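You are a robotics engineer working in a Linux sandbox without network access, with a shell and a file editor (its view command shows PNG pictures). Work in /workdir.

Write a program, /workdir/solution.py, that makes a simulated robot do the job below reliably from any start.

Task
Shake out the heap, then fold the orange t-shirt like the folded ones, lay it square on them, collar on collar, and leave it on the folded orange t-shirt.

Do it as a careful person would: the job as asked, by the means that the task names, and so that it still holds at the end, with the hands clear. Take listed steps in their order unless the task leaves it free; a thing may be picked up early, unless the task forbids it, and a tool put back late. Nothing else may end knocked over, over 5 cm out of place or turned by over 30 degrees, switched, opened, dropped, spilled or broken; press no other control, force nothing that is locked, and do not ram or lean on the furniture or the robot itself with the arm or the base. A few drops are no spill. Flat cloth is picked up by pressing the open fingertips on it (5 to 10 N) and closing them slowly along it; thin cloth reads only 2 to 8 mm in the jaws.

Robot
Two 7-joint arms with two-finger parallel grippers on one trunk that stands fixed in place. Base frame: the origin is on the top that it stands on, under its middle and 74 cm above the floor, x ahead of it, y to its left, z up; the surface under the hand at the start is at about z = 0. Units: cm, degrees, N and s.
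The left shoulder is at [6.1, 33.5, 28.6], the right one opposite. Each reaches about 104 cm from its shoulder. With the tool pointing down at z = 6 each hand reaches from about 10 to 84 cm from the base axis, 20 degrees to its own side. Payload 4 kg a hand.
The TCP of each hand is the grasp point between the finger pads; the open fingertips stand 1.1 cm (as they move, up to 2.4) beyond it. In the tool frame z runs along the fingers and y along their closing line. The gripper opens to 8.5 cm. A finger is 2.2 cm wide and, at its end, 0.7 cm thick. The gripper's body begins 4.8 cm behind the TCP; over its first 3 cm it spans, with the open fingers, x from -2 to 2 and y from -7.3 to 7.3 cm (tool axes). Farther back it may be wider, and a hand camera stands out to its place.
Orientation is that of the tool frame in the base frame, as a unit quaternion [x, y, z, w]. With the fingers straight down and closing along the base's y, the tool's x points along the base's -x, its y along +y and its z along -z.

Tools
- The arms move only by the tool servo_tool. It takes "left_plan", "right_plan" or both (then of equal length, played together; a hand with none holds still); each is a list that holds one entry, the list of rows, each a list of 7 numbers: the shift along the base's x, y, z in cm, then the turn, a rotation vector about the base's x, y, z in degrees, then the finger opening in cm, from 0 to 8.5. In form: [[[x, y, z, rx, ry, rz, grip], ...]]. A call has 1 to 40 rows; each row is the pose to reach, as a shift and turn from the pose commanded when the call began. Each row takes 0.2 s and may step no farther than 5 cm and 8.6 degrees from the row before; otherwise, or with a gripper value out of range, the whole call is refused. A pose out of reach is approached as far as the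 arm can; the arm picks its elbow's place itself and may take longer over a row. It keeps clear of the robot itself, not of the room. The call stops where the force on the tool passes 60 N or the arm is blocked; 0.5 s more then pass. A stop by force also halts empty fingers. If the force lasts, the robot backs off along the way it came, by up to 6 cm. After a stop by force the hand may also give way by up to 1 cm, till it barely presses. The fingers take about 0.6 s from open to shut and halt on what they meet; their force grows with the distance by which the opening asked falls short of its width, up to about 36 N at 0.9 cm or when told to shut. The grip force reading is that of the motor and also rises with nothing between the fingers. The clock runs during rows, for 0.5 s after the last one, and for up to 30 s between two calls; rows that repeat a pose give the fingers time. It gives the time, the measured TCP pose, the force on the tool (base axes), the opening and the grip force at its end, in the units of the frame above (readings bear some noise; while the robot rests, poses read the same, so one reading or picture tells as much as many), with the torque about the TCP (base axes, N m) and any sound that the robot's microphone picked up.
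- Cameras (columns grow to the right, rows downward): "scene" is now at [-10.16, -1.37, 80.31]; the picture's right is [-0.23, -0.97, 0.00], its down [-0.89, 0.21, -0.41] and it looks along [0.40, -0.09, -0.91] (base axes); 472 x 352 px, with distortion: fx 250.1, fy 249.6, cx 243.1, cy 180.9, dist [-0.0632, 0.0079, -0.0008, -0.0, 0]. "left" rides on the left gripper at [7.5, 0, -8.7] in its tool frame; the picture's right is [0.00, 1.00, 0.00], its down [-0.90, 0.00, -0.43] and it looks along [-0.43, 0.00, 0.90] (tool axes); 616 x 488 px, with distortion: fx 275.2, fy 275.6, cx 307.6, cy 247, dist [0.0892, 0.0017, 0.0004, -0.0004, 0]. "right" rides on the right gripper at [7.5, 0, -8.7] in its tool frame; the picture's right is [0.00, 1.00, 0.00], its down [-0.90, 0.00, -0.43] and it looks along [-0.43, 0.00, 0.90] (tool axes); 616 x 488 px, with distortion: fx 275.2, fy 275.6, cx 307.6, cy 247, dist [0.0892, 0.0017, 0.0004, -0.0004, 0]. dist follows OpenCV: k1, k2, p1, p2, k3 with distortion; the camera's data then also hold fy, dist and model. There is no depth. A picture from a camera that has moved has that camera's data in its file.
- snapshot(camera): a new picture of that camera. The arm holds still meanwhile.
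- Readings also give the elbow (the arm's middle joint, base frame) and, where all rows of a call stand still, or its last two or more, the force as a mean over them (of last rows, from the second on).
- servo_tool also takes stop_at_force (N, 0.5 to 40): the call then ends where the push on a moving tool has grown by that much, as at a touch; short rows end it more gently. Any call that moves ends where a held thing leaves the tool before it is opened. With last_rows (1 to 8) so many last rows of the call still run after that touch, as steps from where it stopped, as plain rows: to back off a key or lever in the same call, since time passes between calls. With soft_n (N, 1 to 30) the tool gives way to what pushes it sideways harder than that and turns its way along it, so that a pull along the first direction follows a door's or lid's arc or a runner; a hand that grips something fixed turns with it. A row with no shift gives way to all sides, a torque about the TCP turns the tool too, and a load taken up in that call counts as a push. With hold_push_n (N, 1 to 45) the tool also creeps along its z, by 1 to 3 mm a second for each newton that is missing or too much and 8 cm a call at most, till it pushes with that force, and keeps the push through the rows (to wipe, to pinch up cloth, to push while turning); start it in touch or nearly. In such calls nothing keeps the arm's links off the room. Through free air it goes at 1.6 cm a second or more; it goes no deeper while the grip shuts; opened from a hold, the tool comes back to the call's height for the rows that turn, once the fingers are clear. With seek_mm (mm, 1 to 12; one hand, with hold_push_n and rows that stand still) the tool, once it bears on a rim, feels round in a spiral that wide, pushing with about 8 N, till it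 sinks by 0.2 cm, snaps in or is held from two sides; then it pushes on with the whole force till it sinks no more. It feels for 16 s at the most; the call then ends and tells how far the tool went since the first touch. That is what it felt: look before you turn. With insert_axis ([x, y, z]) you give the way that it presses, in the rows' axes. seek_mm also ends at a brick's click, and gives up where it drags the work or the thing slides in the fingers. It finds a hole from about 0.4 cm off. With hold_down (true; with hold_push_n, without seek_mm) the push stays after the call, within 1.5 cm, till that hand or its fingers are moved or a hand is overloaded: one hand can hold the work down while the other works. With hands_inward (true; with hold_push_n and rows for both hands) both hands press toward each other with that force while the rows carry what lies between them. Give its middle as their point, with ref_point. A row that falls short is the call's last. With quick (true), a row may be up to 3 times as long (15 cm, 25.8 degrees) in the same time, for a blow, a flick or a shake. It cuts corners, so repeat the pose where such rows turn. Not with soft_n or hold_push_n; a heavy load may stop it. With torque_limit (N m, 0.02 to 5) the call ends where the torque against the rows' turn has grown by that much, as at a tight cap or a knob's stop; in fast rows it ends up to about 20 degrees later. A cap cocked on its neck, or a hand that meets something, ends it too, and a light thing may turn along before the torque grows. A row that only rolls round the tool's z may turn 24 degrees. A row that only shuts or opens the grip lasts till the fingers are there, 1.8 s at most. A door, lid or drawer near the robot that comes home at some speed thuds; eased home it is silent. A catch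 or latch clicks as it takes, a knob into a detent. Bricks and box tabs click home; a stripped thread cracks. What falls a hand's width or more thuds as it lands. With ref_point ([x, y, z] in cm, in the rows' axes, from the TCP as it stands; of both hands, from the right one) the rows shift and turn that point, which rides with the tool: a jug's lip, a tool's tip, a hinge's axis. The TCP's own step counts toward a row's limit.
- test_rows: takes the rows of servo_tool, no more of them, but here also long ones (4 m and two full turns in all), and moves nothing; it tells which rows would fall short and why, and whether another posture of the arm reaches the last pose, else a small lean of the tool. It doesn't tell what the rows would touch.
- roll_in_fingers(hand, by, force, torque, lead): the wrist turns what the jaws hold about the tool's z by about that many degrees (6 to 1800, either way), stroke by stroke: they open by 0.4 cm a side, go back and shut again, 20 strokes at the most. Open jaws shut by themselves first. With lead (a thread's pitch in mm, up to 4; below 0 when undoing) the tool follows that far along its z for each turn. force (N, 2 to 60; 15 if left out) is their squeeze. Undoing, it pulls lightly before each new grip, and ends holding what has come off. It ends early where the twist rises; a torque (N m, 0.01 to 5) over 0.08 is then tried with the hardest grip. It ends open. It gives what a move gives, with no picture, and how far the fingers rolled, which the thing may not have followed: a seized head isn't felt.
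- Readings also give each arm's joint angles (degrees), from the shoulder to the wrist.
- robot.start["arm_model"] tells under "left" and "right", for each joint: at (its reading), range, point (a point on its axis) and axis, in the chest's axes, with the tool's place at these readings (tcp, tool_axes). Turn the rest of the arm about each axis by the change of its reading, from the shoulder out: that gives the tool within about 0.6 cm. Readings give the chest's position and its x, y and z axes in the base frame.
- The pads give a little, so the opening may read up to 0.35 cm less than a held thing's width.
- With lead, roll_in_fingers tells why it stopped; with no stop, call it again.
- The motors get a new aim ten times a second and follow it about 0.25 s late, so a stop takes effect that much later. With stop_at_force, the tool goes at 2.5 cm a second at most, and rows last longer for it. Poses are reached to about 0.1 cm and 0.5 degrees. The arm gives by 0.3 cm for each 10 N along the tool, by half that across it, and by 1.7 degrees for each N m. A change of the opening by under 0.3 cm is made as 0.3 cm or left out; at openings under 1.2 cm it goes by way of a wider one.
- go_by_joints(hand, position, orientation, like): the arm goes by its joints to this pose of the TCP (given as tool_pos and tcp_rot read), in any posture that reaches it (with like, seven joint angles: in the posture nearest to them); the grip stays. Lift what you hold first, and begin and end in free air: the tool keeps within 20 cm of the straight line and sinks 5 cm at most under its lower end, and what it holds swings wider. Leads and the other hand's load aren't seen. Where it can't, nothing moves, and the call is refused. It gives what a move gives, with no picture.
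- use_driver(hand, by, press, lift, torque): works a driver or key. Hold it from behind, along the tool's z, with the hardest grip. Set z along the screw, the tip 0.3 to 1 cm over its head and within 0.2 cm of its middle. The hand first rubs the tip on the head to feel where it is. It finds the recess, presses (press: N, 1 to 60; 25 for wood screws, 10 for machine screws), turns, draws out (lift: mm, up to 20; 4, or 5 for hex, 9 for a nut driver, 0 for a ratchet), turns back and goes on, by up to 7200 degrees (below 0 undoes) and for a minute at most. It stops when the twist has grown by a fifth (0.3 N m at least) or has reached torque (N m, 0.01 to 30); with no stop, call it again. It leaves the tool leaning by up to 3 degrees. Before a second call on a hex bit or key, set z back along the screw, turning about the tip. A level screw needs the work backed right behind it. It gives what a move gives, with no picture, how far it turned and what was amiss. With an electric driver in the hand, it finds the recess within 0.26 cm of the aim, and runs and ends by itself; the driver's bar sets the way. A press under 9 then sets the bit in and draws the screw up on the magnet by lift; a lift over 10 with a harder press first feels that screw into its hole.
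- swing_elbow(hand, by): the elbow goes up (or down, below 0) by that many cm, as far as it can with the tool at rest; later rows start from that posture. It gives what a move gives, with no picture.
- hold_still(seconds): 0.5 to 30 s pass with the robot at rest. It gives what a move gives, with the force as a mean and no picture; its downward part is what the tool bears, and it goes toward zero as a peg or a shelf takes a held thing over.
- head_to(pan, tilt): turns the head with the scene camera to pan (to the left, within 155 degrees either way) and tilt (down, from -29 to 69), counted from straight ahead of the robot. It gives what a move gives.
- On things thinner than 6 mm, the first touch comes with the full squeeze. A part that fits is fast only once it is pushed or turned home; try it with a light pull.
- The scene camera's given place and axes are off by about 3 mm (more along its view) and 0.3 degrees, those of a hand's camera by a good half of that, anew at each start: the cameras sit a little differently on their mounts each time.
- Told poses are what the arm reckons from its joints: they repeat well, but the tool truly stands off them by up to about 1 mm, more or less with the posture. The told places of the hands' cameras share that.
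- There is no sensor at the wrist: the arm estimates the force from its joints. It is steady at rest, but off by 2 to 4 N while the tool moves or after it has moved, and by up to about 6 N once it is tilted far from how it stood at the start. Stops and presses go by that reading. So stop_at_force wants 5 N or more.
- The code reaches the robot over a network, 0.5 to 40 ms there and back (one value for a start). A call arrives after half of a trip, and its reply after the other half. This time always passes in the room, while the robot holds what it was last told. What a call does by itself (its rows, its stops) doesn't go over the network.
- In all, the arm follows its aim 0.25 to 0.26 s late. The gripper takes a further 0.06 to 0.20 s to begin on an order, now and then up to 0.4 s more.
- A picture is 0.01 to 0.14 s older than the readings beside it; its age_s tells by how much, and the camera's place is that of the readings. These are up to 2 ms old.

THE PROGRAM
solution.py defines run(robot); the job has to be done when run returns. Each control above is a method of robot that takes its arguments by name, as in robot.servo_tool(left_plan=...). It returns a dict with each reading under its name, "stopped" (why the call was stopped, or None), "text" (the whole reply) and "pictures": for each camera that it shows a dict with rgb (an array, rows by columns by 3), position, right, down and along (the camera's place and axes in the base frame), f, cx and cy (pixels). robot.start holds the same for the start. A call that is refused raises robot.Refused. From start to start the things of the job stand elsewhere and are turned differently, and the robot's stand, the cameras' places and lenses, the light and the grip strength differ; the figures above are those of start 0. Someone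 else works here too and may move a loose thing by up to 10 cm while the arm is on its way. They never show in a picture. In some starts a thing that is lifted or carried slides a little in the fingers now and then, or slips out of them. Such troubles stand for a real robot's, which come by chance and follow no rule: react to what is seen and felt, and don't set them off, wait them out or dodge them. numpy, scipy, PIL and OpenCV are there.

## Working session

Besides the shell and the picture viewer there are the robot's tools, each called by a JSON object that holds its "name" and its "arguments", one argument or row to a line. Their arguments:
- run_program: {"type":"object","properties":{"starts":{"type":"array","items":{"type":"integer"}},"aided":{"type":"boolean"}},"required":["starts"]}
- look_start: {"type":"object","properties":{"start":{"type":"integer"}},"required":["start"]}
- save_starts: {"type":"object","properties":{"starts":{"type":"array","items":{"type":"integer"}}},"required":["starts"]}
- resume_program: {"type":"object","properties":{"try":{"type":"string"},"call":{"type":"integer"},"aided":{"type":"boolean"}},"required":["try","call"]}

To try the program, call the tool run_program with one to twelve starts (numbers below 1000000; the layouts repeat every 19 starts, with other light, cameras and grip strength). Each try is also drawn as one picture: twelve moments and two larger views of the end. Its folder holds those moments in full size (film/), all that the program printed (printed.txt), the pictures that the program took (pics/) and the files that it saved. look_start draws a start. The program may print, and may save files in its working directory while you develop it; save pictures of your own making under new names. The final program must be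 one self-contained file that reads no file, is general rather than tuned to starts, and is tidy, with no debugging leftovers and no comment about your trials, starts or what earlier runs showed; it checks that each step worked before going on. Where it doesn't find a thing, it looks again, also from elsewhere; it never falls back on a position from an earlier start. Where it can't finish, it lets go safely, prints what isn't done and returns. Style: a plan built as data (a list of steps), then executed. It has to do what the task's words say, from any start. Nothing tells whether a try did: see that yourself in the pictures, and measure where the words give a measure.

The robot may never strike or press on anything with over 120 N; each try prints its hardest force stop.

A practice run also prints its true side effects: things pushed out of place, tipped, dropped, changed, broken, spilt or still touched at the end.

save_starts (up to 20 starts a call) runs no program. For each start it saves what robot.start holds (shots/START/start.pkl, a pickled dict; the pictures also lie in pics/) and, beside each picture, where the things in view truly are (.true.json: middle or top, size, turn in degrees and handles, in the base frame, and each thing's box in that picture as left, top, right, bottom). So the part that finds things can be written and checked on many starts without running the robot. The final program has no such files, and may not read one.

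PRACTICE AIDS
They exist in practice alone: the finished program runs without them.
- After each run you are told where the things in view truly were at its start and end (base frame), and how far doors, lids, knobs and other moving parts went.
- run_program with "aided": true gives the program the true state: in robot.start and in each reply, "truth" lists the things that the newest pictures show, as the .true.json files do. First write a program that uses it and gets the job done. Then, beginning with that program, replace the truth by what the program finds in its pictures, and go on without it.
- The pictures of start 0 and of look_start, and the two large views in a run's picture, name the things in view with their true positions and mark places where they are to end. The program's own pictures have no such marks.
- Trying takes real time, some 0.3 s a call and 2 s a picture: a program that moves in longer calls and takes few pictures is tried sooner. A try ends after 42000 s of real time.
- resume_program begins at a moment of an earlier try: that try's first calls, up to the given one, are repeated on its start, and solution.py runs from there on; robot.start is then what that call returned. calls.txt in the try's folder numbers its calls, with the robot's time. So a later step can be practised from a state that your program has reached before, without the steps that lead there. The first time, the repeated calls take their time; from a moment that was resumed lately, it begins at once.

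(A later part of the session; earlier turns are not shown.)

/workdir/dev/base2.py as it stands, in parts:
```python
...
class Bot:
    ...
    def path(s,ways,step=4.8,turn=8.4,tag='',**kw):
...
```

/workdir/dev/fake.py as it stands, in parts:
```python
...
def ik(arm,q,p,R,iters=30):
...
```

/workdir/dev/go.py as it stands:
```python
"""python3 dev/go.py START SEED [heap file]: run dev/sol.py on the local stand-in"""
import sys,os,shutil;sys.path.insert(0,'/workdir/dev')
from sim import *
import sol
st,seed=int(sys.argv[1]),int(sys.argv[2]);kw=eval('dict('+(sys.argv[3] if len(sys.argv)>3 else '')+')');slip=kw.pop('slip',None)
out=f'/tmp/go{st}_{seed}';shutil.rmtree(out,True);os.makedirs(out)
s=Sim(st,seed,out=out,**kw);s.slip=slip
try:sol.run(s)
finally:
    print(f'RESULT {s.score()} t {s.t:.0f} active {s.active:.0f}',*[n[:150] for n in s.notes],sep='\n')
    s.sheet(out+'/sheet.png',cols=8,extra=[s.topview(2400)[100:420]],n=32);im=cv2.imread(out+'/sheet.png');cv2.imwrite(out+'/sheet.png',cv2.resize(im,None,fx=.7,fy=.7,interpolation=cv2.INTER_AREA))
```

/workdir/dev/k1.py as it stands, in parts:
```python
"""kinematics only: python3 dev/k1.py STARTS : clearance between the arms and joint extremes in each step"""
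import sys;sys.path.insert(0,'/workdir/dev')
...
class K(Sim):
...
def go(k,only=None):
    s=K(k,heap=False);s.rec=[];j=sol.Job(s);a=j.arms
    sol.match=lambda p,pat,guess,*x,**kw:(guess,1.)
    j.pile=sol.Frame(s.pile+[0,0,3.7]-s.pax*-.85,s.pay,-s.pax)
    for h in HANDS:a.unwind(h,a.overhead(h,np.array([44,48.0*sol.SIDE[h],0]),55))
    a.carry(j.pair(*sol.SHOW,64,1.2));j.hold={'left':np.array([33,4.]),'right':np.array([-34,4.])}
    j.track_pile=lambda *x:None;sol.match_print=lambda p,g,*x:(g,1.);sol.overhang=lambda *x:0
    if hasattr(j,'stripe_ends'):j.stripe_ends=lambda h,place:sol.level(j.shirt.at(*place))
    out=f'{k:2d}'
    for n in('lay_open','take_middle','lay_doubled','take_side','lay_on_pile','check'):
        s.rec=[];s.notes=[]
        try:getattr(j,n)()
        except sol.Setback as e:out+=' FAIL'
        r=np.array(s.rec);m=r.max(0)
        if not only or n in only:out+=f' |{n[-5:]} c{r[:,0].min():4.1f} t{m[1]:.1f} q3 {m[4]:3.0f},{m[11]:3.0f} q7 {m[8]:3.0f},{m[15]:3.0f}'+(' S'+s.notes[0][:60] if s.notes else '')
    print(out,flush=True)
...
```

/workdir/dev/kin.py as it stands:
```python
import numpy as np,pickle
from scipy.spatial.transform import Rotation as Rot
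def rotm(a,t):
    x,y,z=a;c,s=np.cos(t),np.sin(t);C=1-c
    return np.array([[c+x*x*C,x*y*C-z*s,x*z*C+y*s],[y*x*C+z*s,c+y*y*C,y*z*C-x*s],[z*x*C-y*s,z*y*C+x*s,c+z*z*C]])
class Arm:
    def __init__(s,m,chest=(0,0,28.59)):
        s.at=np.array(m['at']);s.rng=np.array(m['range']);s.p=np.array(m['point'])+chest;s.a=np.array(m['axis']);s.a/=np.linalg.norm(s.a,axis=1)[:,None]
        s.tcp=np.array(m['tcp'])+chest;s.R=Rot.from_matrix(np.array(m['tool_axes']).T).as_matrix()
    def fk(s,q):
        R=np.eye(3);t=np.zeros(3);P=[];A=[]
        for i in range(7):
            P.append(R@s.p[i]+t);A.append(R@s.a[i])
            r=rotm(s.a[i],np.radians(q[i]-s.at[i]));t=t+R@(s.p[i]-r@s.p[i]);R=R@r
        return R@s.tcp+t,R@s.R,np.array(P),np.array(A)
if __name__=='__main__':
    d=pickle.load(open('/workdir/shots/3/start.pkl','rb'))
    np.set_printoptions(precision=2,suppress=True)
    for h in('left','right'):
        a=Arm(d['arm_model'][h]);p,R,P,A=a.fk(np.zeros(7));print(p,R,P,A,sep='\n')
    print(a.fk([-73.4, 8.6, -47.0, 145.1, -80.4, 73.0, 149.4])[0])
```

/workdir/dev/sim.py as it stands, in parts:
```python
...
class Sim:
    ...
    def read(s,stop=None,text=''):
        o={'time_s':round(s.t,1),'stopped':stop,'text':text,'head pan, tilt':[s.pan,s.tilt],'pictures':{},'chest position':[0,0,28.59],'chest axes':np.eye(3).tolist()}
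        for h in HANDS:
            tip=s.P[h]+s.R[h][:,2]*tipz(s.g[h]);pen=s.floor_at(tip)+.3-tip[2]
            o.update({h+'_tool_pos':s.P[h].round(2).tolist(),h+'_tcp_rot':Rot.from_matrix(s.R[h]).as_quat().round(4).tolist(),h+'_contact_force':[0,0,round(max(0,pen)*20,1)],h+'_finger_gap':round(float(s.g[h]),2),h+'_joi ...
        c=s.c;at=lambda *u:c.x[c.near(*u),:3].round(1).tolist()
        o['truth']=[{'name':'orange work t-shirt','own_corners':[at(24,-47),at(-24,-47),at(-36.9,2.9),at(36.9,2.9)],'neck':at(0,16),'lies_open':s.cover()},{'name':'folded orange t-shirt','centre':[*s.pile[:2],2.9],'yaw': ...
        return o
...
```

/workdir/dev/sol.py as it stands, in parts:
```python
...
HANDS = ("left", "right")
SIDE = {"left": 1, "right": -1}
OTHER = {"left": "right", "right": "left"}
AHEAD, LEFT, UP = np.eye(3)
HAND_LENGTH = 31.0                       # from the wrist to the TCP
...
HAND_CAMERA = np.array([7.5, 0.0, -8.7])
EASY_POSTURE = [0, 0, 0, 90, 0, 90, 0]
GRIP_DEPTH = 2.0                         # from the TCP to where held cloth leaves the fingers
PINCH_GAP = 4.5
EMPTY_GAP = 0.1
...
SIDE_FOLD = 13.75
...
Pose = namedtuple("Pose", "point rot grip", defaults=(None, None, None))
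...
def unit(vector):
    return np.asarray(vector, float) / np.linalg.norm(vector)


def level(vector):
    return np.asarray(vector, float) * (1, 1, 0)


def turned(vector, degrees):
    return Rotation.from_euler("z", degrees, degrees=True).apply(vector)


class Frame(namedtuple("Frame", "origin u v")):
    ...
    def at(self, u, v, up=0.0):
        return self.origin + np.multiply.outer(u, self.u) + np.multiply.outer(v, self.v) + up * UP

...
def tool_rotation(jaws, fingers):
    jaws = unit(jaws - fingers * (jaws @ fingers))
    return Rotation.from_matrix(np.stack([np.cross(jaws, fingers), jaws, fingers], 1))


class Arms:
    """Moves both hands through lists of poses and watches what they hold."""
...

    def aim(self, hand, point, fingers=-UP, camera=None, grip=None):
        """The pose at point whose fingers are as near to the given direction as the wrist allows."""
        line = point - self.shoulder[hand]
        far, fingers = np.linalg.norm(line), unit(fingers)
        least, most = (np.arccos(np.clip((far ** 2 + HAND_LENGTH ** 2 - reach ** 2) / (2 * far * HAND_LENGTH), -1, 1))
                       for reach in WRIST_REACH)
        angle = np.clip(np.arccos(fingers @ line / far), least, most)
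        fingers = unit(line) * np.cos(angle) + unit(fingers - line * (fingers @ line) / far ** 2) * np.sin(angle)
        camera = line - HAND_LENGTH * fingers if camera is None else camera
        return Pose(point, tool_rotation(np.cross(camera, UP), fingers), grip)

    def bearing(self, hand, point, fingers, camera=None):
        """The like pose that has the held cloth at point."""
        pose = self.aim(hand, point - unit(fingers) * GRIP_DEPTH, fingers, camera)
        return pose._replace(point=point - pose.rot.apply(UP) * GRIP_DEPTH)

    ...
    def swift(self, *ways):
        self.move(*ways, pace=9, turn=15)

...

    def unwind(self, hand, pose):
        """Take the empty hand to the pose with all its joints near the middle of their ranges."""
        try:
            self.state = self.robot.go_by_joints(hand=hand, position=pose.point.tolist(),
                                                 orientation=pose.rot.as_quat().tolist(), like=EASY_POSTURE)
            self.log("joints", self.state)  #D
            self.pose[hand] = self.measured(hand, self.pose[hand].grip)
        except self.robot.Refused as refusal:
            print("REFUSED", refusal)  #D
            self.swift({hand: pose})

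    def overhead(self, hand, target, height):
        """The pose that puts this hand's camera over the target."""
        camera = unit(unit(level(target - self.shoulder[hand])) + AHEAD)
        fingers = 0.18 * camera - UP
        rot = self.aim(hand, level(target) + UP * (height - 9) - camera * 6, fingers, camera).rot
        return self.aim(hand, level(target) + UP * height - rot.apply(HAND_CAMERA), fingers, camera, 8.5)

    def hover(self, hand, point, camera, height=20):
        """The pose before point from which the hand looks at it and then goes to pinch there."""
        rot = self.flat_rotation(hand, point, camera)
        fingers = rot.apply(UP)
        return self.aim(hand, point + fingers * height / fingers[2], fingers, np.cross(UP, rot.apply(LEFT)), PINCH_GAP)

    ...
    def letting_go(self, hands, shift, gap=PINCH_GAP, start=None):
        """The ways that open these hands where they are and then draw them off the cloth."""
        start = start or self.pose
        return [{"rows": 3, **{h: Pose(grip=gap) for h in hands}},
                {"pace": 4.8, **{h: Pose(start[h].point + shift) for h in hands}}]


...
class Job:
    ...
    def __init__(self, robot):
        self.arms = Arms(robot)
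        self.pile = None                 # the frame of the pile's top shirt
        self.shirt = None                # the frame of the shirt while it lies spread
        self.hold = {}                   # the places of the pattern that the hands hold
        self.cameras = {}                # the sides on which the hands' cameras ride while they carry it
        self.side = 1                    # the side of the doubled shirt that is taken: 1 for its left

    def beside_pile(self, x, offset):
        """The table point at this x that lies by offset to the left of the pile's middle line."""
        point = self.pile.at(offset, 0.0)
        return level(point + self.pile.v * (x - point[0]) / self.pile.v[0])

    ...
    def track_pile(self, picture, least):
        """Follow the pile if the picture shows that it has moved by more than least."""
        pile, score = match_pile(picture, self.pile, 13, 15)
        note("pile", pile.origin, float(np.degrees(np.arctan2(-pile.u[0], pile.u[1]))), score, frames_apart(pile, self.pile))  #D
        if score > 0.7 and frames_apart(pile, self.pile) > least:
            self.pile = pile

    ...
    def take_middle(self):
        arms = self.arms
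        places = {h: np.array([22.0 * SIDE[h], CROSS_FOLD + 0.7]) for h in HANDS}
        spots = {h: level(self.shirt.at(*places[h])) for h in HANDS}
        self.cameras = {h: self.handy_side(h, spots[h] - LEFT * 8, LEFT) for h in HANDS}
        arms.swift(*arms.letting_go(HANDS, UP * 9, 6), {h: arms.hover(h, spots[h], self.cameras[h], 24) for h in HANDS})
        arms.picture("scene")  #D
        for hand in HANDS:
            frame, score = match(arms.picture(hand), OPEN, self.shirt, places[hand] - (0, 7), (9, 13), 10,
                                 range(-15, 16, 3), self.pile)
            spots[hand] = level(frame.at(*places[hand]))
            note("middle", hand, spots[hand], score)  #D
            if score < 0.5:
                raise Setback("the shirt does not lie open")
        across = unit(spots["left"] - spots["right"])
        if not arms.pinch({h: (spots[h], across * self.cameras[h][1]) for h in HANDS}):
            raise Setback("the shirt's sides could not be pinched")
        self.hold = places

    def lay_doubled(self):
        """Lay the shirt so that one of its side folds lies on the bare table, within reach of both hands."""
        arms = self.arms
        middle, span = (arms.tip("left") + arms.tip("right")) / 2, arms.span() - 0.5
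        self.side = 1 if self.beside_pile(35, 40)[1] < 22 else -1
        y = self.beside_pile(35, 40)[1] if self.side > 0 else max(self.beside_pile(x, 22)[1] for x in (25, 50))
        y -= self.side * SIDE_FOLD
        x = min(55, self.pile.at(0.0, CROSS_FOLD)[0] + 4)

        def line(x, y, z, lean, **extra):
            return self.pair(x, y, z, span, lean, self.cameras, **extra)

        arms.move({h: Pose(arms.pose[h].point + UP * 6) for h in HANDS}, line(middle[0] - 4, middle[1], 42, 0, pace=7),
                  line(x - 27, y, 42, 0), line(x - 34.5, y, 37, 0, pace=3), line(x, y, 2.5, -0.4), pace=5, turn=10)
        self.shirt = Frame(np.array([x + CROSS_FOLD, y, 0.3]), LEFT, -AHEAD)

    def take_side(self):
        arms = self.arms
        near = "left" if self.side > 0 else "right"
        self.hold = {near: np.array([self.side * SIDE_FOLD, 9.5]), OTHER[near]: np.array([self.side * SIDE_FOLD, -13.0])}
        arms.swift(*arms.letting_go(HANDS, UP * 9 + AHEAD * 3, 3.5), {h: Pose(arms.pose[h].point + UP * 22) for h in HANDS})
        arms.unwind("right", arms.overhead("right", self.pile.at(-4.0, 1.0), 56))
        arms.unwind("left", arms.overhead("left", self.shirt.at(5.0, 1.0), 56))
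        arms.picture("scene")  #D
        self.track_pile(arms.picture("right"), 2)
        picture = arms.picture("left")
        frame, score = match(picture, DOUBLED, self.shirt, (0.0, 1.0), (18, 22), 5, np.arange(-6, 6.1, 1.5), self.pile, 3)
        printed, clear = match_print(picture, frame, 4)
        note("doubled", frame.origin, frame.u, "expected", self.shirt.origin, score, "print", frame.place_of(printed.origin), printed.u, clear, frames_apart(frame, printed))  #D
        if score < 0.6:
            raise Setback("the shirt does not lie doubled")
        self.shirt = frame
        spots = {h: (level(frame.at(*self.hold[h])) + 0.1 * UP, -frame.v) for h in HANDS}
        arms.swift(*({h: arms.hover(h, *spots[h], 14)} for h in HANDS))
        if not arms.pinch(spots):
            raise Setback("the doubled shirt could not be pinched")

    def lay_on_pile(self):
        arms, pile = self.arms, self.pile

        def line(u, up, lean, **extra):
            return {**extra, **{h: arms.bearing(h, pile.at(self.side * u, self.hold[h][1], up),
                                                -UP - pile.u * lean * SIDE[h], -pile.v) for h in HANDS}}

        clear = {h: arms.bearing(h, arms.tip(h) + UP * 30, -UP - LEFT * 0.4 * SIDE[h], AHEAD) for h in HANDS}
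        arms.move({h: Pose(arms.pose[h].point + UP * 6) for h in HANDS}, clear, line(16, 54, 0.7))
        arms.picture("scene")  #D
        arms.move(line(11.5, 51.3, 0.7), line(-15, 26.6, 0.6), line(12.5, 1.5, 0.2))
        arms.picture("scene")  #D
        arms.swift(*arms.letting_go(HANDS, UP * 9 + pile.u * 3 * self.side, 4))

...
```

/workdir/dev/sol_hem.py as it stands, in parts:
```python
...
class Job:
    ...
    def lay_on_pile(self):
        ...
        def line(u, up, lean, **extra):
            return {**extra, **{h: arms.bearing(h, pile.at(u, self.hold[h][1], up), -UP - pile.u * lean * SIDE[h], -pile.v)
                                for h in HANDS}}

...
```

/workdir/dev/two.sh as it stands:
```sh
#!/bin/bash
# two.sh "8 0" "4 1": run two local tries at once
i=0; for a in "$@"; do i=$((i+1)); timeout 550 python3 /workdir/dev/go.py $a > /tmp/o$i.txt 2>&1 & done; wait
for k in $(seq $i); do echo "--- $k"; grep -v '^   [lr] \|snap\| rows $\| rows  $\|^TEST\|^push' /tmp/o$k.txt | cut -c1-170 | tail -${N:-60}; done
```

```bash
cd /workdir; cat dev/fake.py | head -40; cat > /tmp/e.py <<'E'
import sys;sys.path.insert(0,'/workdir/dev')
from sim import *
import sol
s=Sim(4,heap=False);a=sol.Arms(s)
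for h,p in(('left',(51,38,14)),('left',(51,20,14)),('right',(51,-38,14)),('right',(51,5,14))):
  P=a.hover(h,np.array([p[0],p[1],0.]),sol.AHEAD,14)
  for like in([0,0,0,90,0,90,0],[-45,50,60,90,-45,70,0],[45,50,-60,90,45,70,0],[-45,50,60,90,45,70,0],[45,50,-60,90,-45,70,0]):
    q,t,r=ik(s.arm[h],like,P.point,P.rot.as_matrix(),200);print(h,p,like,q.round(),s.arm[h].fk(q)[2][3].round())
E
python3 /tmp/e.py; grep -A2 "joints" runs/011_start4/printed.txt | head; grep -B1 -A2 '11 rows' runs/011_start14/printed.txt | tail -4
```

```text
"""kinematics-only stand-in, to check reach before a real run"""
import sys,pickle,numpy as np,re
sys.path.insert(0,'/workdir/dev')
from kin import *
def ik(arm,q,p,R,iters=30):
    q=np.array(q,float)
    t,r,P,A=arm.fk(q);J=np.vstack([np.cross(A,t-P).T,A.T*25]);n=np.linalg.svd(J)[2][-1]
    g=-np.sign(q)*np.maximum(0,abs(q)-(arm.rng[:,1]-20))*.2*np.array([1,1,1,0,1,1,1])
    q=np.clip(q+n*np.clip(n@g,-4,4),arm.rng[:,0],arm.rng[:,1])
    for it in range(iters):
        t,r,P,A=arm.fk(q)
        e=np.r_[p-t,Rot.from_matrix(R@r.T).as_rotvec()*25]
        if np.linalg.norm(e)<.02:break
        J=np.vstack([np.cross(A,t-P).T,A.T*25])
        w=np.ones(7)
        for k in range(3):
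            Jw=J*w;d=np.degrees(w*(Jw.T@np.linalg.solve(Jw@Jw.T+np.eye(6)*1.0,e)))
            d*=min(1,10/np.abs(d).max())
            bad=((q+d<arm.rng[:,0])|(q+d>arm.rng[:,1]))&(w>0)&((np.abs(q-arm.rng[:,0])<1e-6)|(np.abs(q-arm.rng[:,1])<1e-6))
            if not bad.any():break
            w[bad]=0
        q=np.clip(q+d,arm.rng[:,0],arm.rng[:,1])
    t,r,P,A=arm.fk(q)
    return q,t,r
class Fake:
    def __init__(s,q,truth):
        d=pickle.load(open('/workdir/shots/3/start.pkl','rb'));s.arm={h:Arm(d['arm_model'][h]) for h in q};s.q=q;s.t=0;s.truth=truth;s.start=s.read()
    def read(s):
        o={'time_s':round(s.t,1),'stopped':None,'text':'','truth':[s.truth],'pictures':{'left':0,'right':0,'scene':0}}
        for h in s.q:
            t,r,_,_=s.arm[h].fk(s.q[h]);o.update({h+'_tool_pos':t.round(2).tolist(),h+'_tcp_rot':Rot.from_matrix(r).as_quat(),h+'_contact_force':0,h+'_finger_gap':.4,h+'_joint angles':np.round(s.q[h]).tolist()})
        return o
    def servo_tool(s,**k):
        for h in s.q:
            if h+'_plan' in k:
                t0,r0,_,_=s.arm[h].fk(s.q[h]);n=len(k[h+'_plan'][0])
                for i,row in enumerate(k[h+'_plan'][0]):
                    p=t0+row[:3];R=Rot.from_rotvec(row[3:6],degrees=True).as_matrix()@r0
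                    s.q[h],t,r=ik(s.arm[h],s.q[h],p,R)
                    if np.linalg.norm(t-p)>.3:print('SHORT',h,i,p.round(1),np.linalg.norm(t-p).round(1),s.q[h].round())
left (51, 38, 14) [0, 0, 0, 90, 0, 90, 0] [ -5.  30.   3. 100.  -2.  50.   8.] [27. 35. 65.]
left (51, 38, 14) [-45, 50, 60, 90, -45, 70, 0] [ 19.  34.  38. 101. -25.  54.  30.] [29. 26. 63.]
left (51, 38, 14) [45, 50, -60, 90, 45, 70, 0] [-32.  37. -40.  99.  28.  55. -18.] [27. 47. 63.]
left (51, 38, 14) [-45, 50, 60, 90, 45, 70, 0] [  7.  31.  20. 100. -13.  51.  18.] [28. 31. 65.]
left (51, 38, 14) [45, 50, -60, 90, -45, 70, 0] [-21.  32. -22.  99.  15.  52.  -7.] [27. 42. 64.]
left (51, 20, 14) [0, 0, 0, 90, 0, 90, 0] [ 12.  32.  -5.  96.   4.  52. -19.] [28. 29. 64.]
left (51, 20, 14) [-45, 50, 60, 90, -45, 70, 0] [ 41.  36.  39.  97. -26.  56.   7.] [25. 17. 63.]
left (51, 20, 14) [45, 50, -60, 90, 45, 70, 0] [ -8.  38. -38.  95.  27.  56. -39.] [31. 37. 62.]
left (51, 20, 14) [-45, 50, 60, 90, 45, 70, 0] [ 31.  33.  22.  97. -15.  53.  -3.] [26. 22. 64.]
left (51, 20, 14) [45, 50, -60, 90, -45, 70, 0] [  4.  33. -18.  96.  12.  53. -27.] [29. 32. 64.]
right (51, -38, 14) [0, 0, 0, 90, 0, 90, 0] [ -5.  30.   3. 100.  -2.  50.   8.] [ 27. -35.  65.]
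right (51, -38, 14) [-45, 50, 60, 90, -45, 70, 0] [ 19.  34.  38. 101. -25.  54.  30.] [ 29. -26.  63.]
right (51, -38, 14) [45, 50, -60, 90, 45, 70, 0] [-32.  37. -40.  99.  28.  55. -18.] [ 27. -47.  63.]
right (51, -38, 14) [-45, 50, 60, 90, 45, 70, 0] [  7.  31.  20. 100. -13.  51.  18.] [ 28. -31.  65.]
right (51, -38, 14) [45, 50, -60, 90, -45, 70, 0] [-21.  32. -22.  99.  15.  52.  -7.] [ 27. -42.  64.]
right (51, 5, 14) [0, 0, 0, 90, 0, 90, 0] [ 34.  47. -12.  68.   9.  66. -46.] [ 32. -16.  58.]
right (51, 5, 14) [-45, 50, 60, 90, -45, 70, 0] [ 59.  50.  39.  69. -30.  71. -20.] [23. -6. 56.]
right (51, 5, 14) [45, 50, -60, 90, 45, 70, 0] [ 24.  50. -34.  67.  27.  70. -57.] [ 36. -20.  56.]
right (51, 5, 14) [-45, 50, 60, 90, 45, 70, 0] [ 52.  47.  25.  69. -20.  68. -27.] [25. -9. 57.]
right (51, 5, 14) [45, 50, -60, 90, -45, 70, 0] [ 35.  47. -11.  68.   9.  66. -46.] [ 31. -16.  58.]
[13s sim 7.6] joints  
   l [38.6, 45.9, 45.1] F[0.9, -0.2, -2.2] gap 8.53 q[-17, -2, 5, 83, 0, 89, 1] 
   r [37.1, 6.3, 28.7] F[-0.1, 0.2, 0.0] gap 8.53 q[53, 27, 2, 74, -1, 78, 129]
[26s sim 14.8] joints  
   l [38.6, 45.9, 45.1] F[1.0, -0.3, -2.2] gap 8.53 q[-17, -2, 5, 83, 0, 89, 1] 
   r [38.5, -46.0, 45.1] F[1.9, -2.3, 0.6] gap 8.53 q[0, -3, 20, 84, 1, 89, 0]
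doubled [35.6, -10.22, 0.3] [-0.03, 1.0, 0.0] expected [34.2, -9.62, 0.3] 0.73
[1945s sim 94.8] 11 rows  
   l [25.8, 3.2, 14.1] F[0.5, 0.5, -0.9] gap 4.54 q[69, 20, 16, 118, -8, 43, -50] 
   r [48.5, 3.8, 14.2] F[-0.2, 0.6, 1.5] gap 4.54 q[24, 47, -33, 74, 26, 66, -58]
```

```bash
cd /workdir; python3 - <<'E'
s=open('dev/sol.py').read()
s=s.replace('''EASY_POSTURE = [0, 0, 0, 90, 0, 90, 0]
''','''EASY_POSTURE = [0, 0, 0, 90, 0, 90, 0]
ELBOW_OUT = [-45, 45, -65, 90, 45, 70, 0]
''')
s=s.replace('''    def unwind(self, hand, pose):
        """Take the empty hand to the pose with all its joints near the middle of their ranges."""''','''    def unwind(self, hand, pose, like=EASY_POSTURE):
        """Take the empty hand to the pose in the posture that is nearest to the given joint angles."""''').replace("like=EASY_POSTURE)\n            self.log","like=like)\n            self.log")
s=s.replace('''        arms.swift(*({h: arms.hover(h, *spots[h], 14)} for h in HANDS))
''','''        arms.unwind(OTHER[near], arms.hover(OTHER[near], *spots[OTHER[near]], 18), ELBOW_OUT)
        arms.swift({near: arms.hover(near, *spots[near], 14)})
''')
s=s.replace("{h: Pose(arms.pose[h].point + UP * 22) for h in HANDS})\n        arms.unwind(\"right\"","{h: Pose(arms.pose[h].point + UP * 20 - AHEAD * 8) for h in HANDS})\n        arms.unwind(\"right\"")
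open('dev/sol.py','w').write(s)
k=open('dev/k1.py').read()
k=k.replace("s=K(k,heap=False);","s=K(k%19,heap=False);s.pile=s.pile+[0,k//19*10-20*(k//38)*1.5,0];")
open('dev/k1.py','w').write(k)
E
python3 dev/k1.py "[0,3,6,1,2,4,7,9,10,13,16,19+1,19+9,19+6,38,38+13]" lay_doubled take_side lay_on_pile | grep -v ^TEST
```

```text
 0 |ubled c26.0 t0.2 q3  32, 29 q7 100,129 |_side c 3.7 t0.2 q3  34, 51 q7  79,107 |_pile c 6.1 t0.2 q3  47, 96 q7 106, 67
 3 |ubled c26.0 t0.2 q3  15, 39 q7 113,107 |_side c 4.3 t0.2 q3  30, 48 q7  94, 91 |_pile c 9.3 t0.2 q3  50, 88 q7  81, 68
 6 |ubled c30.8 t0.2 q3  40, 47 q7  97,101 |_side c 4.0 t0.2 q3  26, 47 q7  73, 84 |_pile c 9.3 t0.2 q3  42, 87 q7  71, 67
 1 |ubled c 8.7 t0.4 q3  60, 65 q7  52, 30 |_side c-2.3 t0.2 q3  60, 69 q7  52, 78 |_pile c-1.8 t0.2 q3  83, 42 q7  41, 79
 2 |ubled c12.2 t0.3 q3  61, 63 q7  51, 44 |_side c 7.1 t0.2 q3  58, 64 q7  55, 82 |_pile c 7.1 t0.2 q3  83, 49 q7  53, 82
 4 |ubled c11.5 t0.5 q3  61, 63 q7  59, 38 S27.2 left short (11, 0.9, [-77, 29, -26, 51, 0, 117, -38]) |_side c 0.8 t0.2 q3  59, 67 q7  59, 90 |_pile c 0.7 t0.2 q3  81, 41 q7  52, 89
 7 |ubled c12.1 t0.8 q3  61, 64 q7  62, 40 |_side c 6.1 t0.2 q3  59, 67 q7  62, 79 |_pile c 6.2 t0.2 q3  79, 39 q7  62, 79
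 9 |ubled c 7.6 t0.5 q3  60, 64 q7  42, 34 |_side c-2.2 t0.2 q3  60, 67 q7  47, 84 |_pile c-1.9 t0.2 q3  83, 53 q7  49,102
10 |ubled c12.7 t0.4 q3  61, 65 q7  53, 42 |_side c 6.8 t0.2 q3  58, 67 q7  56, 81 |_pile c 6.8 t0.2 q3  79, 42 q7  63, 80
13 |ubled c15.5 t1.3 q3  59, 70 q7  67, 46 |_side c 8.2 t0.3 q3  57, 65 q7  67, 82 |_pile c 9.3 t0.2 q3  81, 36 q7  55, 81
16 |ubled c10.5 t0.2 q3  61, 65 q7  45, 42 |_side c 5.5 t0.2 q3  60, 65 q7  56, 90 |_pile c 5.4 t0.6 q3  92, 58 q7  75, 90
20 |ubled c 0.6 t0.2 q3  59, 58 q7  22, 15 |_side c-2.5 t0.2 q3  60, 65 q7  38, 92 |_pile c-1.8 t0.2 q3  82, 50 q7  35, 85
28 |ubled c 2.2 t0.2 q3  60, 62 q7  24, 18 |_side c-4.5 t0.2 q3  60, 67 q7  35, 90 |_pile c-4.0 t0.2 q3  82, 53 q7  42,109
25 |ubled c23.6 t0.2 q3  56, 73 q7  49, 57 |_side c 7.0 t0.2 q3  54, 56 q7  66, 79 |_pile c 7.7 t0.9 q3  74, 96 q7  64, 78
38 |ubled c24.0 t0.2 q3  44, 15 q7  82,145 |_side c 2.0 t0.2 q3  35, 54 q7  83,118 |_pile c 0.1 t0.5 q3 105,100 q7 116, 63
51 |ubled c22.8 t0.2 q3  55, 75 q7  45, 55 |_side c 8.1 t0.2 q3  54, 57 q7  64, 82 |_pile c 7.6 t1.3 q3  77, 81 q7  62, 81
```

```bash
cd /workdir; cp dev/sol.py dev/old/sol_M.py; python3 - <<'E'
s=open('dev/sol.py').read()
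def rep(a,b):
    global s
    assert a in s,a
    s=s.replace(a,b)
rep('''        self.side = 1                    # the side of the doubled shirt that is taken: 1 for its left
''','')
rep('''        """Lay the shirt so that one of its side folds lies on the bare table, within reach of both hands."""''','''        """Lay the shirt so that its left side fold lies on the bare table, within reach of both hands."""''')
rep('''        self.side = 1 if self.beside_pile(35, 40)[1] < 22 else -1
        y = self.beside_pile(35, 40)[1] if self.side > 0 else max(self.beside_pile(x, 22)[1] for x in (25, 50))
        y -= self.side * SIDE_FOLD
''','''        y = min(self.beside_pile(38, 40)[1], 20)
        if y < self.beside_pile(38, 28)[1]:
            y = min(self.beside_pile(x, -21.5)[1] for x in (28, 50))
        y -= SIDE_FOLD
''')
rep("line(middle[0] - 4, middle[1], 42, 0, pace=7),\n                  line(x - 27, y, 42, 0)","line(middle[0] - 4, middle[1], 45, 0, pace=7),\n                  line(x - 24, y, 45, 0)")
rep('''        near = "left" if self.side > 0 else "right"
        self.hold = {near: np.array([self.side * SIDE_FOLD, 9.5]), OTHER[near]: np.array([self.side * SIDE_FOLD, -13.0])}
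''','''        near, far = HANDS if self.shirt.origin[1] > self.pile.origin[1] else HANDS[::-1]
        self.hold = {near: np.array([SIDE_FOLD, 9.5]), far: np.array([SIDE_FOLD, -13.0])}
''')
rep('''        arms.unwind("right", arms.overhead("right", self.pile.at(-4.0, 1.0), 56))
        arms.unwind("left", arms.overhead("left", self.shirt.at(5.0, 1.0), 56))
        arms.picture("scene")  #D
        self.track_pile(arms.picture("right"), 2)
        picture = arms.picture("left")
''','''        arms.unwind(far, arms.overhead(far, self.pile.at(4.0 * SIDE[far], 1.0), 56))
        arms.unwind(near, arms.overhead(near, self.shirt.at(4.0 * SIDE[near], 1.0), 56))
        arms.picture("scene")  #D
        self.track_pile(arms.picture(far), 2)
        picture = arms.picture(near)
''')
rep('''        arms.unwind(OTHER[near], arms.hover(OTHER[near], *spots[OTHER[near]], 18), ELBOW_OUT)
        arms.swift({near: arms.hover(near, *spots[near], 14)})
''','''        arms.swift(*({h: arms.hover(h, *spots[h], 14)} for h in (near, far)))
''')
rep("pile.at(self.side * u, self","pile.at(u, self")
rep(" * 3 * self.side, 4)"," * 3, 4)")
rep("ELBOW_OUT = [-45, 45, -65, 90, 45, 70, 0]\n","")
rep('''    def unwind(self, hand, pose, like=EASY_POSTURE):
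        """Take the empty hand to the pose in the posture that is nearest to the given joint angles."""''','''    def unwind(self, hand, pose):
        """Take the empty hand to the pose with all its joints near the middle of their ranges."""''')
rep("like=like)","like=EASY_POSTURE)")
rep('''        camera = line - HAND_LENGTH * fingers if camera is None else camera
        return Pose(point, tool_rotation(np.cross(camera, UP), fingers), grip)
''','''        easy = level(line - HAND_LENGTH * fingers)
        roll = 0 if camera is None else np.degrees(np.arctan2(np.cross(easy, camera)[2], easy @ camera))
        return Pose(point, tool_rotation(np.cross(turned(easy, np.clip(roll, -most_roll, most_roll)), UP), fingers), grip)
''')
rep("def aim(self, hand, point, fingers=-UP, camera=None, grip=None):","def aim(self, hand, point, fingers=-UP, camera=None, grip=None, most_roll=180):")
rep('''        pose = self.aim(hand, point - unit(fingers) * GRIP_DEPTH, fingers, camera)''','''        pose = self.aim(hand, point - unit(fingers) * GRIP_DEPTH, fingers, camera, most_roll=120)''')
open('dev/sol.py','w').write(s)
E
python3 dev/k1.py "[0,3,6,1,2,4,7,9,10,13,16,19+1,19+9,19+6,38,38+13]" lay_doubled take_side lay_on_pile | grep -v ^TEST
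```

```text
 0 |ubled c26.0 t0.2 q3  28, 28 q7  98,119 |_side c 7.6 t0.2 q3  34, 17 q7  80,105 |_pile c 5.0 t0.2 q3  48, 37 q7 107, 48
 3 |ubled c26.0 t0.2 q3  13, 39 q7 112,107 |_side c 7.2 t0.2 q3  30, 26 q7  95, 91 |_pile c 8.7 t0.2 q3  50, 46 q7  81, 57
 6 |ubled c30.8 t0.2 q3  41, 47 q7  98,101 |_side c 8.7 t0.2 q3  27, 34 q7  72, 82 |_pile c 9.3 t0.2 q3  42, 39 q7  71, 53
 1 |ubled c 9.3 t0.2 q3  68,134 q7 121, 77 |_side c 8.5 t0.2 q3  16, 90 q7 104, 81 |_pile c 7.5 t0.2 q3  35, 57 q7  50, 79
 2 |ubled c12.2 t0.7 q3  62,122 q7 126,112 |_side c-1.6 t0.3 q3  28, 43 q7 122,111 |_pile c 2.0 t0.4 q3  59, 55 q7  68, 88
 4 |ubled c11.4 t0.3 q3  65,128 q7 121, 86 |_side c 7.7 t0.2 q3  22, 80 q7 111, 91 |_pile c 9.3 t0.3 q3  40, 63 q7  54, 77
 7 |ubled c12.0 t0.4 q3  64,127 q7 122,100 |_side c 5.1 t0.3 q3  23, 63 q7 115,106 |_pile c 7.5 t0.2 q3  38, 50 q7  59, 57
 9 |ubled c10.3 t0.3 q3  66,131 q7 121, 87 |_side c 7.1 t0.2 q3  25, 79 q7 112, 92 |_pile c 9.3 t0.4 q3  48, 62 q7  56, 98
10 |ubled c12.6 t0.4 q3  63,125 q7 122,100 |_side c 4.6 t0.3 q3  26, 63 q7 117,106 |_pile c 7.6 t0.2 q3  41, 54 q7  60, 62
13 |ubled c15.5 t1.3 q3 130,118 q7 101,111 S27.2 right short (25, 0.9, [-79, 24, -41, 55, 1, 117, 104]) |_side c-6.3 t0.3 q3 130, 38 q7 105,112 |_pile c-1.9 t0.2 q3  57, 44 q7  75, 65
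16 |ubled c12.8 t0.5 q3  63,130 q7 124,104 |_side c-2.3 t0.2 q3  42, 57 q7 121,105 |_pile c 2.4 t0.4 q3  60, 73 q7  69, 76
20 |ubled c 6.6 t0.2 q3  69,146 q7 118, 63 |_side c 8.4 t0.2 q3  19, 98 q7  90, 83 |_pile c 6.6 t0.2 q3  26, 49 q7  42, 82
28 |ubled c 7.4 t0.2 q3  70,142 q7 121, 69 |_side c 7.0 t0.2 q3  22, 97 q7  98, 81 |_pile c 5.1 t0.2 q3  39, 54 q7  51, 98
25 |ubled c23.4 t0.6 q3  55, 66 q7  80,101 |_side c 3.6 t0.2 q3  23, 51 q7  81, 71 |_pile c 5.6 t0.2 q3  34, 45 q7  65, 62
38 |ubled c24.5 t0.2 q3  41, 15 q7  81,119 |_side c 7.6 t0.2 q3  33, 20 q7  83,116 |_pile c-3.1 t0.5 q3 105, 23 q7 117, 52
51 |ubled c22.3 t0.8 q3  56, 70 q7  82,103 |_side c 3.7 t0.2 q3  23, 52 q7  85, 70 |_pile c 5.7 t0.2 q3  32, 44 q7  53, 63
```

```bash
cd /workdir; python3 - <<'E'
s=open('dev/sol.py').read()
def rep(a,b):
    global s
    assert a in s,a
    s=s.replace(a,b)
rep('''        near, far = HANDS if self.shirt.origin[1] > self.pile.origin[1] else HANDS[::-1]
        self.hold = {near: np.array([SIDE_FOLD, 9.5]), far: np.array([SIDE_FOLD, -13.0])}
''','''        first, second = HANDS if self.shirt.origin[1] > self.pile.origin[1] else HANDS[::-1]
        near = "left" if self.shirt.origin[1] + self.pile.origin[1] + 2 * SIDE_FOLD < -2 else "right"
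        self.hold = {near: np.array([SIDE_FOLD, 9.5]), OTHER[near]: np.array([SIDE_FOLD, -13.0])}
''')
rep('''        arms.unwind(far, arms.overhead(far, self.pile.at(4.0 * SIDE[far], 1.0), 56))
        arms.unwind(near, arms.overhead(near, self.shirt.at(4.0 * SIDE[near], 1.0), 56))
        arms.picture("scene")  #D
        self.track_pile(arms.picture(far), 2)
        picture = arms.picture(near)
''','''        arms.unwind(second, arms.overhead(second, self.pile.at(4.0 * SIDE[second], 1.0), 56))
        arms.unwind(first, arms.overhead(first, self.shirt.at(4.0 * SIDE[first], 1.0), 56))
        arms.picture("scene")  #D
        self.track_pile(arms.picture(second), 2)
        picture = arms.picture(first)
''')
rep("for h in (near, far)))","for h in (first, second)))")
rep('''        arms.swift(*arms.letting_go(HANDS, UP * 9, 6), {h: arms.hover(h, spots[h], self.cameras[h], 24) for h in HANDS})
''','''        arms.swift(*arms.letting_go(HANDS, UP * 15, 6), {h: Pose(grip=PINCH_GAP) for h in HANDS})
        for hand in HANDS:
            arms.unwind(hand, arms.hover(hand, spots[hand], self.cameras[hand], 24))
''')
open('dev/sol.py','w').write(s)
E
python3 dev/k1.py "list(range(19))+[19+1,19+9,19+6,38,38+13]" lay_doubled take_side lay_on_pile | grep -v ^TEST
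```

```text
 0 |ubled c26.0 t0.2 q3  30, 24 q7  98,117 |_side c 7.6 t0.2 q3  34, 17 q7  79,107 |_pile c 5.0 t0.2 q3  48, 37 q7 107, 48
 1 |ubled c13.7 t0.2 q3  37, 34 q7 123,120 |_side c 8.5 t0.2 q3  26, 32 q7 117,119 |_pile c 7.5 t0.2 q3  35, 57 q7  50, 79
 2 |ubled c18.4 t0.7 q3  43, 47 q7 133,115 |_side c 5.7 t0.3 q3  33, 43 q7 130,111 |_pile c 6.5 t0.7 q3 111, 25 q7  83, 52
 3 |ubled c26.0 t0.2 q3  19, 29 q7 111,102 |_side c 7.2 t0.2 q3  30, 26 q7  92, 95 |_pile c 8.7 t0.2 q3  50, 46 q7  81, 57
 4 |ubled c16.2 t0.2 q3  43, 43 q7 128,121 |_side c 7.7 t0.2 q3  29, 29 q7 124,119 |_pile c 9.3 t0.3 q3  40, 63 q7  54, 77
 5 |ubled c26.0 t0.2 q3  30, 23 q7  96,117 |_side c 7.5 t0.2 q3  34, 18 q7  80,107 |_pile c 4.4 t0.2 q3  47, 37 q7  95, 48
 6 |ubled c30.8 t0.2 q3  13, 33 q7  89, 94 |_side c 7.9 t0.2 q3  27, 24 q7  83, 90 |_pile c 8.9 t0.2 q3  32, 37 q7  38, 80
 7 |ubled c16.9 t0.2 q3  45, 42 q7 132,121 |_side c 5.1 t0.3 q3  33, 21 q7 128,119 |_pile c 7.5 t0.2 q3  38, 50 q7  59, 57
 8 |ubled c26.0 t0.2 q3  19, 31 q7 115,103 |_side c 8.3 t0.2 q3  30, 17 q7  92, 95 |_pile c 9.2 t0.2 q3  50, 40 q7  91, 53
 9 |ubled c14.9 t0.2 q3  44, 40 q7 128,121 |_side c 7.1 t0.2 q3  30, 29 q7 124,122 |_pile c 9.3 t0.4 q3  48, 62 q7  56, 98
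10 |ubled c17.5 t0.2 q3  45, 43 q7 132,122 |_side c 4.6 t0.3 q3  32, 21 q7 129,120 |_pile c 7.6 t0.2 q3  41, 54 q7  60, 62
11 |ubled c26.0 t0.2 q3  16, 32 q7 116, 97 |_side c 8.4 t0.2 q3  28, 29 q7  96, 92 |_pile c 7.0 t0.2 q3  41, 42 q7  34, 83
12 |ubled c26.0 t0.2 q3  24, 26 q7 103,113 |_side c 8.5 t0.2 q3  33, 14 q7  87,101 |_pile c 9.3 t0.2 q3  44, 33 q7  72, 49
13 |ubled c19.7 t0.8 q3 130, 43 q7 101,113 S34.3 right short (25, 0.9, [-79, 24, -41, 55, 1, 117, 104]) |_side c 4.4 t0.3 q3 130, 38 q7 105,112 |_pile c 5.1 t0.2 q3  36, 23 q7  80, 41
14 |ubled c26.0 t0.2 q3  26, 26 q7 104,118 |_side c 8.5 t0.2 q3  33, 13 q7  84,104 |_pile c 9.3 t0.2 q3  46, 33 q7  85, 48
15 |ubled c26.0 t0.2 q3  17, 30 q7 113,100 |_side c 8.1 t0.2 q3  29, 25 q7  94, 94 |_pile c 7.3 t0.2 q3  40, 38 q7  36, 81
16 |ubled c17.7 t0.7 q3  54, 45 q7 135,118 |_side c 5.6 t0.3 q3  46, 35 q7 134,112 |_pile c 5.7 t0.4 q3  72, 36 q7  98, 46
17 |ubled c26.0 t0.2 q3  25, 25 q7 102,115 |_side c 7.9 t0.2 q3  33, 18 q7  85,102 |_pile c 8.6 t0.2 q3  46, 35 q7  73, 51
18 |ubled c26.0 t0.2 q3  17, 31 q7 114, 99 |_side c 8.6 t0.2 q3  29, 33 q7  94, 93 |_pile c 9.0 t0.2 q3  37, 50 q7  38, 85
20 |ubled c11.0 t0.2 q3  31, 31 q7 114,116 |_side c 8.4 t0.2 q3  17, 33 q7 103,113 |_pile c 6.6 t0.2 q3  26, 49 q7  42, 82
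28 |ubled c11.7 t0.2 q3  32, 30 q7 120,126 |_side c 7.0 t0.2 q3  22, 33 q7 111,123 |_pile c 5.1 t0.2 q3  39, 54 q7  51, 98
25 |ubled c27.5 t0.2 q3  18, 39 q7  80, 87 |_side c 6.8 t0.2 q3  23, 27 q7  81, 83 |_pile c 7.5 t0.2 q3  28, 35 q7  33, 80
38 |ubled c24.5 t0.2 q3  39, 15 q7  81,119 |_side c 7.6 t0.2 q3  33, 20 q7  83,116 |_pile c-3.1 t0.5 q3 105, 23 q7 117, 52
51 |ubled c26.7 t0.3 q3  20, 39 q7  82, 87 |_side c 6.8 t0.2 q3  23, 27 q7  85, 83 |_pile c 7.5 t0.2 q3  32, 38 q7  28, 82
```

```bash
cd /workdir; python3 - <<'E'
s=open('dev/sol.py').read()
a="{h: Pose(arms.pose[h].point + UP * 20 - AHEAD * 8) for h in HANDS})"
assert a in s
s=s.replace("arms.swift(*arms.letting_go(HANDS, UP * 9 + AHEAD * 3, 3.5), "+a,"arms.swift(*arms.letting_go(HANDS, UP * 9 + AHEAD * 3, 3.5),\n                   {h: Pose(arms.pose[h].point + UP * 20 - AHEAD * 8, grip=8.5) for h in HANDS})")
open('dev/sol.py','w').write(s)
E
time N=70 dev/two.sh "4 1" "13 2"
```

```text
--- 1
fits [(0.78, [[24, -48], [-23, 11]], 1), (0.78, [[24, -48], [-23, 11]], 1), (0.78, [[26, -48], [-25, 10]], 1), (0.76, [[26, -43], [-30, 8]], -1), (0.76, [[23, -45], [-27,
hold {'left': array([ 24. , -48.5]), 'right': array([-23.,  11.])} 0.78
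tip [44.34, -22.46, 21.6]
tip [44.15, -18.43, 24.4]
tip [44.86, -21.84, 21.0]
sag 5.48 70.55
pile [43.25, 8.94, 3.7] -2.8 0.93 0.81
fits [(0.78, [[26, -47], [-23, 11]], 1), (0.78, [[26, -47], [-23, 11]], 1), (0.77, [[27, -47], [-24, 10]], 1), (0.75, [[25, -42], [-29, 11]], -1), (0.71, [[-27, -48], [24
hold {'left': array([ 26.25, -47.  ]), 'right': array([-23.,  11.])} 0.78
tip [40.65, 43.02, 15.3]
tip [41.18, 39.25, 16.7]
tip [41.26, 37.71, 17.4]
tip [43.63, 35.81, 16.7]
sag 2.75 74.93
pile [43.25, 8.94, 3.7] -2.8 0.93 0.81
fits [(0.8, [[26, -47], [-25, 14]], 1), (0.8, [[26, -44], [-28, 12]], -1), (0.8, [[24, -48], [-22, 17]], 1), (0.79, [[28, -47], [-31, 8]], 1), (0.74, [[-26, -47], [24, 14
hold {'left': array([ 26.25, -47.  ]), 'right': array([-25.25,  14.  ])} 0.8
tip [36.83, -22.79, 18.1]
tip [38.34, -15.73, 18.1]
tip [36.13, -23.02, 16.91]
sag 6.61 75.0
pile [43.25, 8.94, 3.7] -2.8 0.93 0.81
fits [(0.81, [[27, -48], [-29, 10]], 1), (0.81, [[27, -48], [-30, 8]], 1), (0.8, [[23, -46], [-27, 11]], -1), (0.8, [[22, -46], [-26, 12]], -1), (0.76, [[-27, -48], [29, 
hold {'left': array([ 27. , -48.5]), 'right': array([-29. ,   9.5])} 0.81
corner [47.5, 56.83, 0.0] expected [47.0, 61.33, 0.0] [0.92, 0.38, 0.0]
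sag 11.0 52.28
sag 4.09 58.46
pile [43.25, 8.94, 3.7] -2.8 0.93 0.81
fits [(0.91, [[34, 6], [-30, 6]], 1), (0.91, [[34, 6], [-30, 6]], -1), (0.91, [[36, 4], [-29, 6]], 1), (0.91, [[36, 4], [-29, 6]], -1), (0.91, [[34, 5], [-30, 6]], 1)]
hold {'left': array([34.  ,  5.75]), 'right': array([-30.  ,   6.25])} 0.91
== shake it out
== lay it open
== take it by its middle
[283s sim 222.8] joints  
[283s sim 225.9] joints  
middle left [42.08, 70.01, 0.0] 0.91
middle right [42.78, 28.93, 0.0] 0.76
== lay it down doubled
== take it along one side
[299s sim 244.7] joints  
[299s sim 251.2] joints  
pile [43.76, 9.15, 3.7] -3.5 0.81 0.0
doubled [39.03, -25.86, 0.3] [0.0, 1.0, 0.0] expected [37.7, -26.53, 0.3] 0.94 print [-1.26, -0.48] [0.02, 1.0, 0.0] 0.2 1.72
== fold it onto the pile
== check it
[318s sim 271.3] joints  
check [-1.5, -0.5] [0.06, 1.0, 0.0] [0.06, 1.0, 0.0] 0.2 1.58 [np.float64(0.0), np.float64(0.0), np.float64(0.0), np.float64(0.0)]
the shirt lies folded on the pile
RESULT along -16.4..18.1 (+-18.2) across -13.1..14.2 (+-13.8) top 5.7 neck -14.6,-1.0,3.8 t 271 active 219
24.1 left grips 54 at [(-8, -24), (-8, -16), (-4, -40), (-4, -36), (-4, -28), (-4, -24), (-4, -20), (-4, -16), (0, -36), (0, -28), (0, -24), (0, -20),
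35.8 right grips 8 at [(-36, 0), (-36, 4), (-32, 4)]
36.8 right short (10, 1.8, [29, 30, 71, 2, -98, 115, -48])
53.6 left grips 5 at [(20, -48), (20, -44), (24, -48), (24, -44)]
68.3 left grips 10 at [(32, 0), (36, 0), (36, 4)]
83.3 torn out of left
97.6 left grips 7 at [(20, -48), (20, -44), (24, -48), (24, -44)]
102.0 right short (25, 15.0, [175, -53, 96, 128, 86, 35, -66])
104.6 torn out of left
119.1 left grips 8 at [(20, -48), (20, -44), (24, -44)]
123.2 right short (24, 16.1, [175, -49, 97, 127, 85, 31, -67])
125.2 torn out of right
150.0 right grips 17 at [(-36, 4), (-32, 0), (-32, 4), (-28, 0), (-28, 4), (-20, 12)]
162.1 left grips 3 at [(24, -44)]
175.6 right grips 9 at [(-32, 4), (-32, 8), (-28, 4), (-28, 8), (-24, 8), (-24, 12)]
188.2 left grips 1 at [(24, -48)]
202.8 left grips 4 at [(32, 4), (36, 0), (36, 4)]
227.9 left grips 4 at [(20, -16), (24, -16)]
227.9 right grips 5 at [(-24, -16), (-20, -16)]
255.5 left grips 9 at [(12, -20), (12, -12), (16, -20), (16, -12)]
255.5 right grips 11 at [(12, -44), (12, 8), (12, 12), (16, -44), (16, 8), (16, 12)]
--- 2
tip [46.36, 21.32, 57.3]
tip [45.15, 19.9, 59.4]
tip [43.11, 21.47, 60.8]
tip [44.37, 20.29, 59.43]
sag 3.87 31.26
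sag 2.78 32.53
sag 1.55 33.53
pile [44.5, -3.11, 3.7] -6.4 0.94 0.47
fits [(0.51, [[19, -15], [-24, -15]], 1), (0.48, [[-17, -14], [24, -17]], 1), (0.47, [[-7, 16], [12, -12]], -1), (0.42, [[-7, 16], [19, -14]], 1), (0.4, [[19, 11], [19, -
hold {'left': array([ 19.  , -15.25]), 'right': array([-23.5 , -15.25])} 0.51
tip [42.33, -30.75, 13.9]
tip [44.88, -33.35, 13.9]
tip [44.56, -33.54, 14.6]
tip [45.58, -32.36, 13.9]
sag 9.98 75.0
pile [44.5, -3.11, 3.7] -6.4 0.94 0.47
fits [(0.85, [[25, -46], [-35, 3]], 1), (0.84, [[23, -47], [-33, 5]], 1), (0.82, [[-25, -48], [34, 4]], 1), (0.81, [[-23, -47], [33, 5]], 1), (0.81, [[25, -46], [-36, 2]]
hold {'left': array([ 24.75, -46.25]), 'right': array([-34.75,   2.75])} 0.85
could not take it by both sleeves: a hand did not get to its place
== free the hands
[84s sim 73.8] joints  
== find the pile
== take the shirt by its edge
== take it by both sleeves
tip [41.33, 25.37, 16.0]
tip [40.75, 25.25, 14.6]
tip [41.25, 25.24, 16.0]
tip [39.92, 26.3, 14.68]
sag 7.77 75.0
pile [44.5, -3.11, 3.7] -6.4 0.94 0.47
fits [(0.85, [[25, -47], [-32, 6]], 1), (0.84, [[22, -46], [-30, 8]], -1), (0.84, [[23, -47], [-30, 8]], 1), (0.84, [[25, -46], [-32, 6]], -1), (0.79, [[-25, -47], [32, 6
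hold {'left': array([ 24.75, -47.  ]), 'right': array([-31.75,   6.5 ])} 0.85
corner [48.25, 50.3, 0.0] expected [47.0, 52.8, 0.0] [0.91, 0.41, 0.0]
sag 11.42 57.18
sag 3.99 63.26
pile [44.0, -3.03, 3.7] -5.0 0.93 0.95
fits [(0.93, [[32, 5], [-31, 5]], 1), (0.93, [[32, 5], [-31, 5]], -1), (0.93, [[33, 4], [-32, 5]], 1), (0.93, [[33, 4], [-32, 5]], -1), (0.93, [[33, 4], [-30, 6]], 1)]
hold {'left': array([32.5,  5. ]), 'right': array([-31.,   5.])} 0.93
== shake it out
== lay it open
== take it by its middle
[138s sim 121.8] joints  
[138s sim 125.7] joints  
middle left [37.6, 61.31, 0.0] 0.91
middle right [36.6, 18.81, 0.0] 0.86
== lay it down doubled
== take it along one side
[157s sim 147.9] joints  
[157s sim 153.4] joints  
pile [44.75, -3.12, 3.7] -5.7 0.81 0.0
doubled [39.4, -37.74, 0.3] [0.03, 1.0, 0.0] expected [37.7, -39.0, 0.3] 0.93 print [-2.23, -0.58] [-0.01, 1.0, 0.0] 0.2 3.08
== fold it onto the pile
== check it
[178s sim 172.5] joints  
check [-1.48, 0.55] [0.13, 0.99, 0.0] [0.1, 1.0, 0.0] 0.19 2.32 [np.float64(0.0), np.float64(0.0), np.float64(0.0), np.float64(0.0)]
the shirt lies folded on the pile
RESULT along -14.7..17.4 (+-18.2) across -12.1..14.1 (+-13.8) top 5.9 neck -14.1,-2.3,4.4 t 173 active 118
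23.6 left grips 49 at [(-8, -24), (-8, -16), (-4, -28), (-4, -24), (-4, -20), (-4, -16), (-4, -12), (0, -32), (0, -28), (0, -24), (0, -20), (0, -16), 
35.2 right grips 6 at [(-36, 0), (-36, 4), (-32, 4)]
36.2 right short (10, 1.5, [21, 29, 21, 2, -54, 117, -45])
52.4 left grips 5 at [(20, -48), (20, -44), (24, -48), (24, -44)]
56.9 right short (22, 5.2, [175, -56, 89, 139, 85, 47, -77])
83.4 right grips 6 at [(-36, 0), (-36, 4), (-32, 4), (-32, 8)]
97.9 left grips 6 at [(32, 0), (36, 0), (36, 4)]
127.7 left grips 4 at [(20, -16), (24, -16)]
127.7 right grips 4 at [(-20, -16)]
128.5 left short (8, 1.1, [-75, 26, -39, 52, 1, 117, -52])
128.5 right short (24, 0.7, [-79, 24, -42, 56, 1, 117, 104])
157.7 left grips 10 at [(12, 8), (16, -44), (16, 8), (28, 8)]
157.7 right grips 9 at [(12, -20), (16, -24), (16, -20), (16, -16), (16, -12)]
real	5m20.842s
user	8m16.555s
sys	0m3.421s
```

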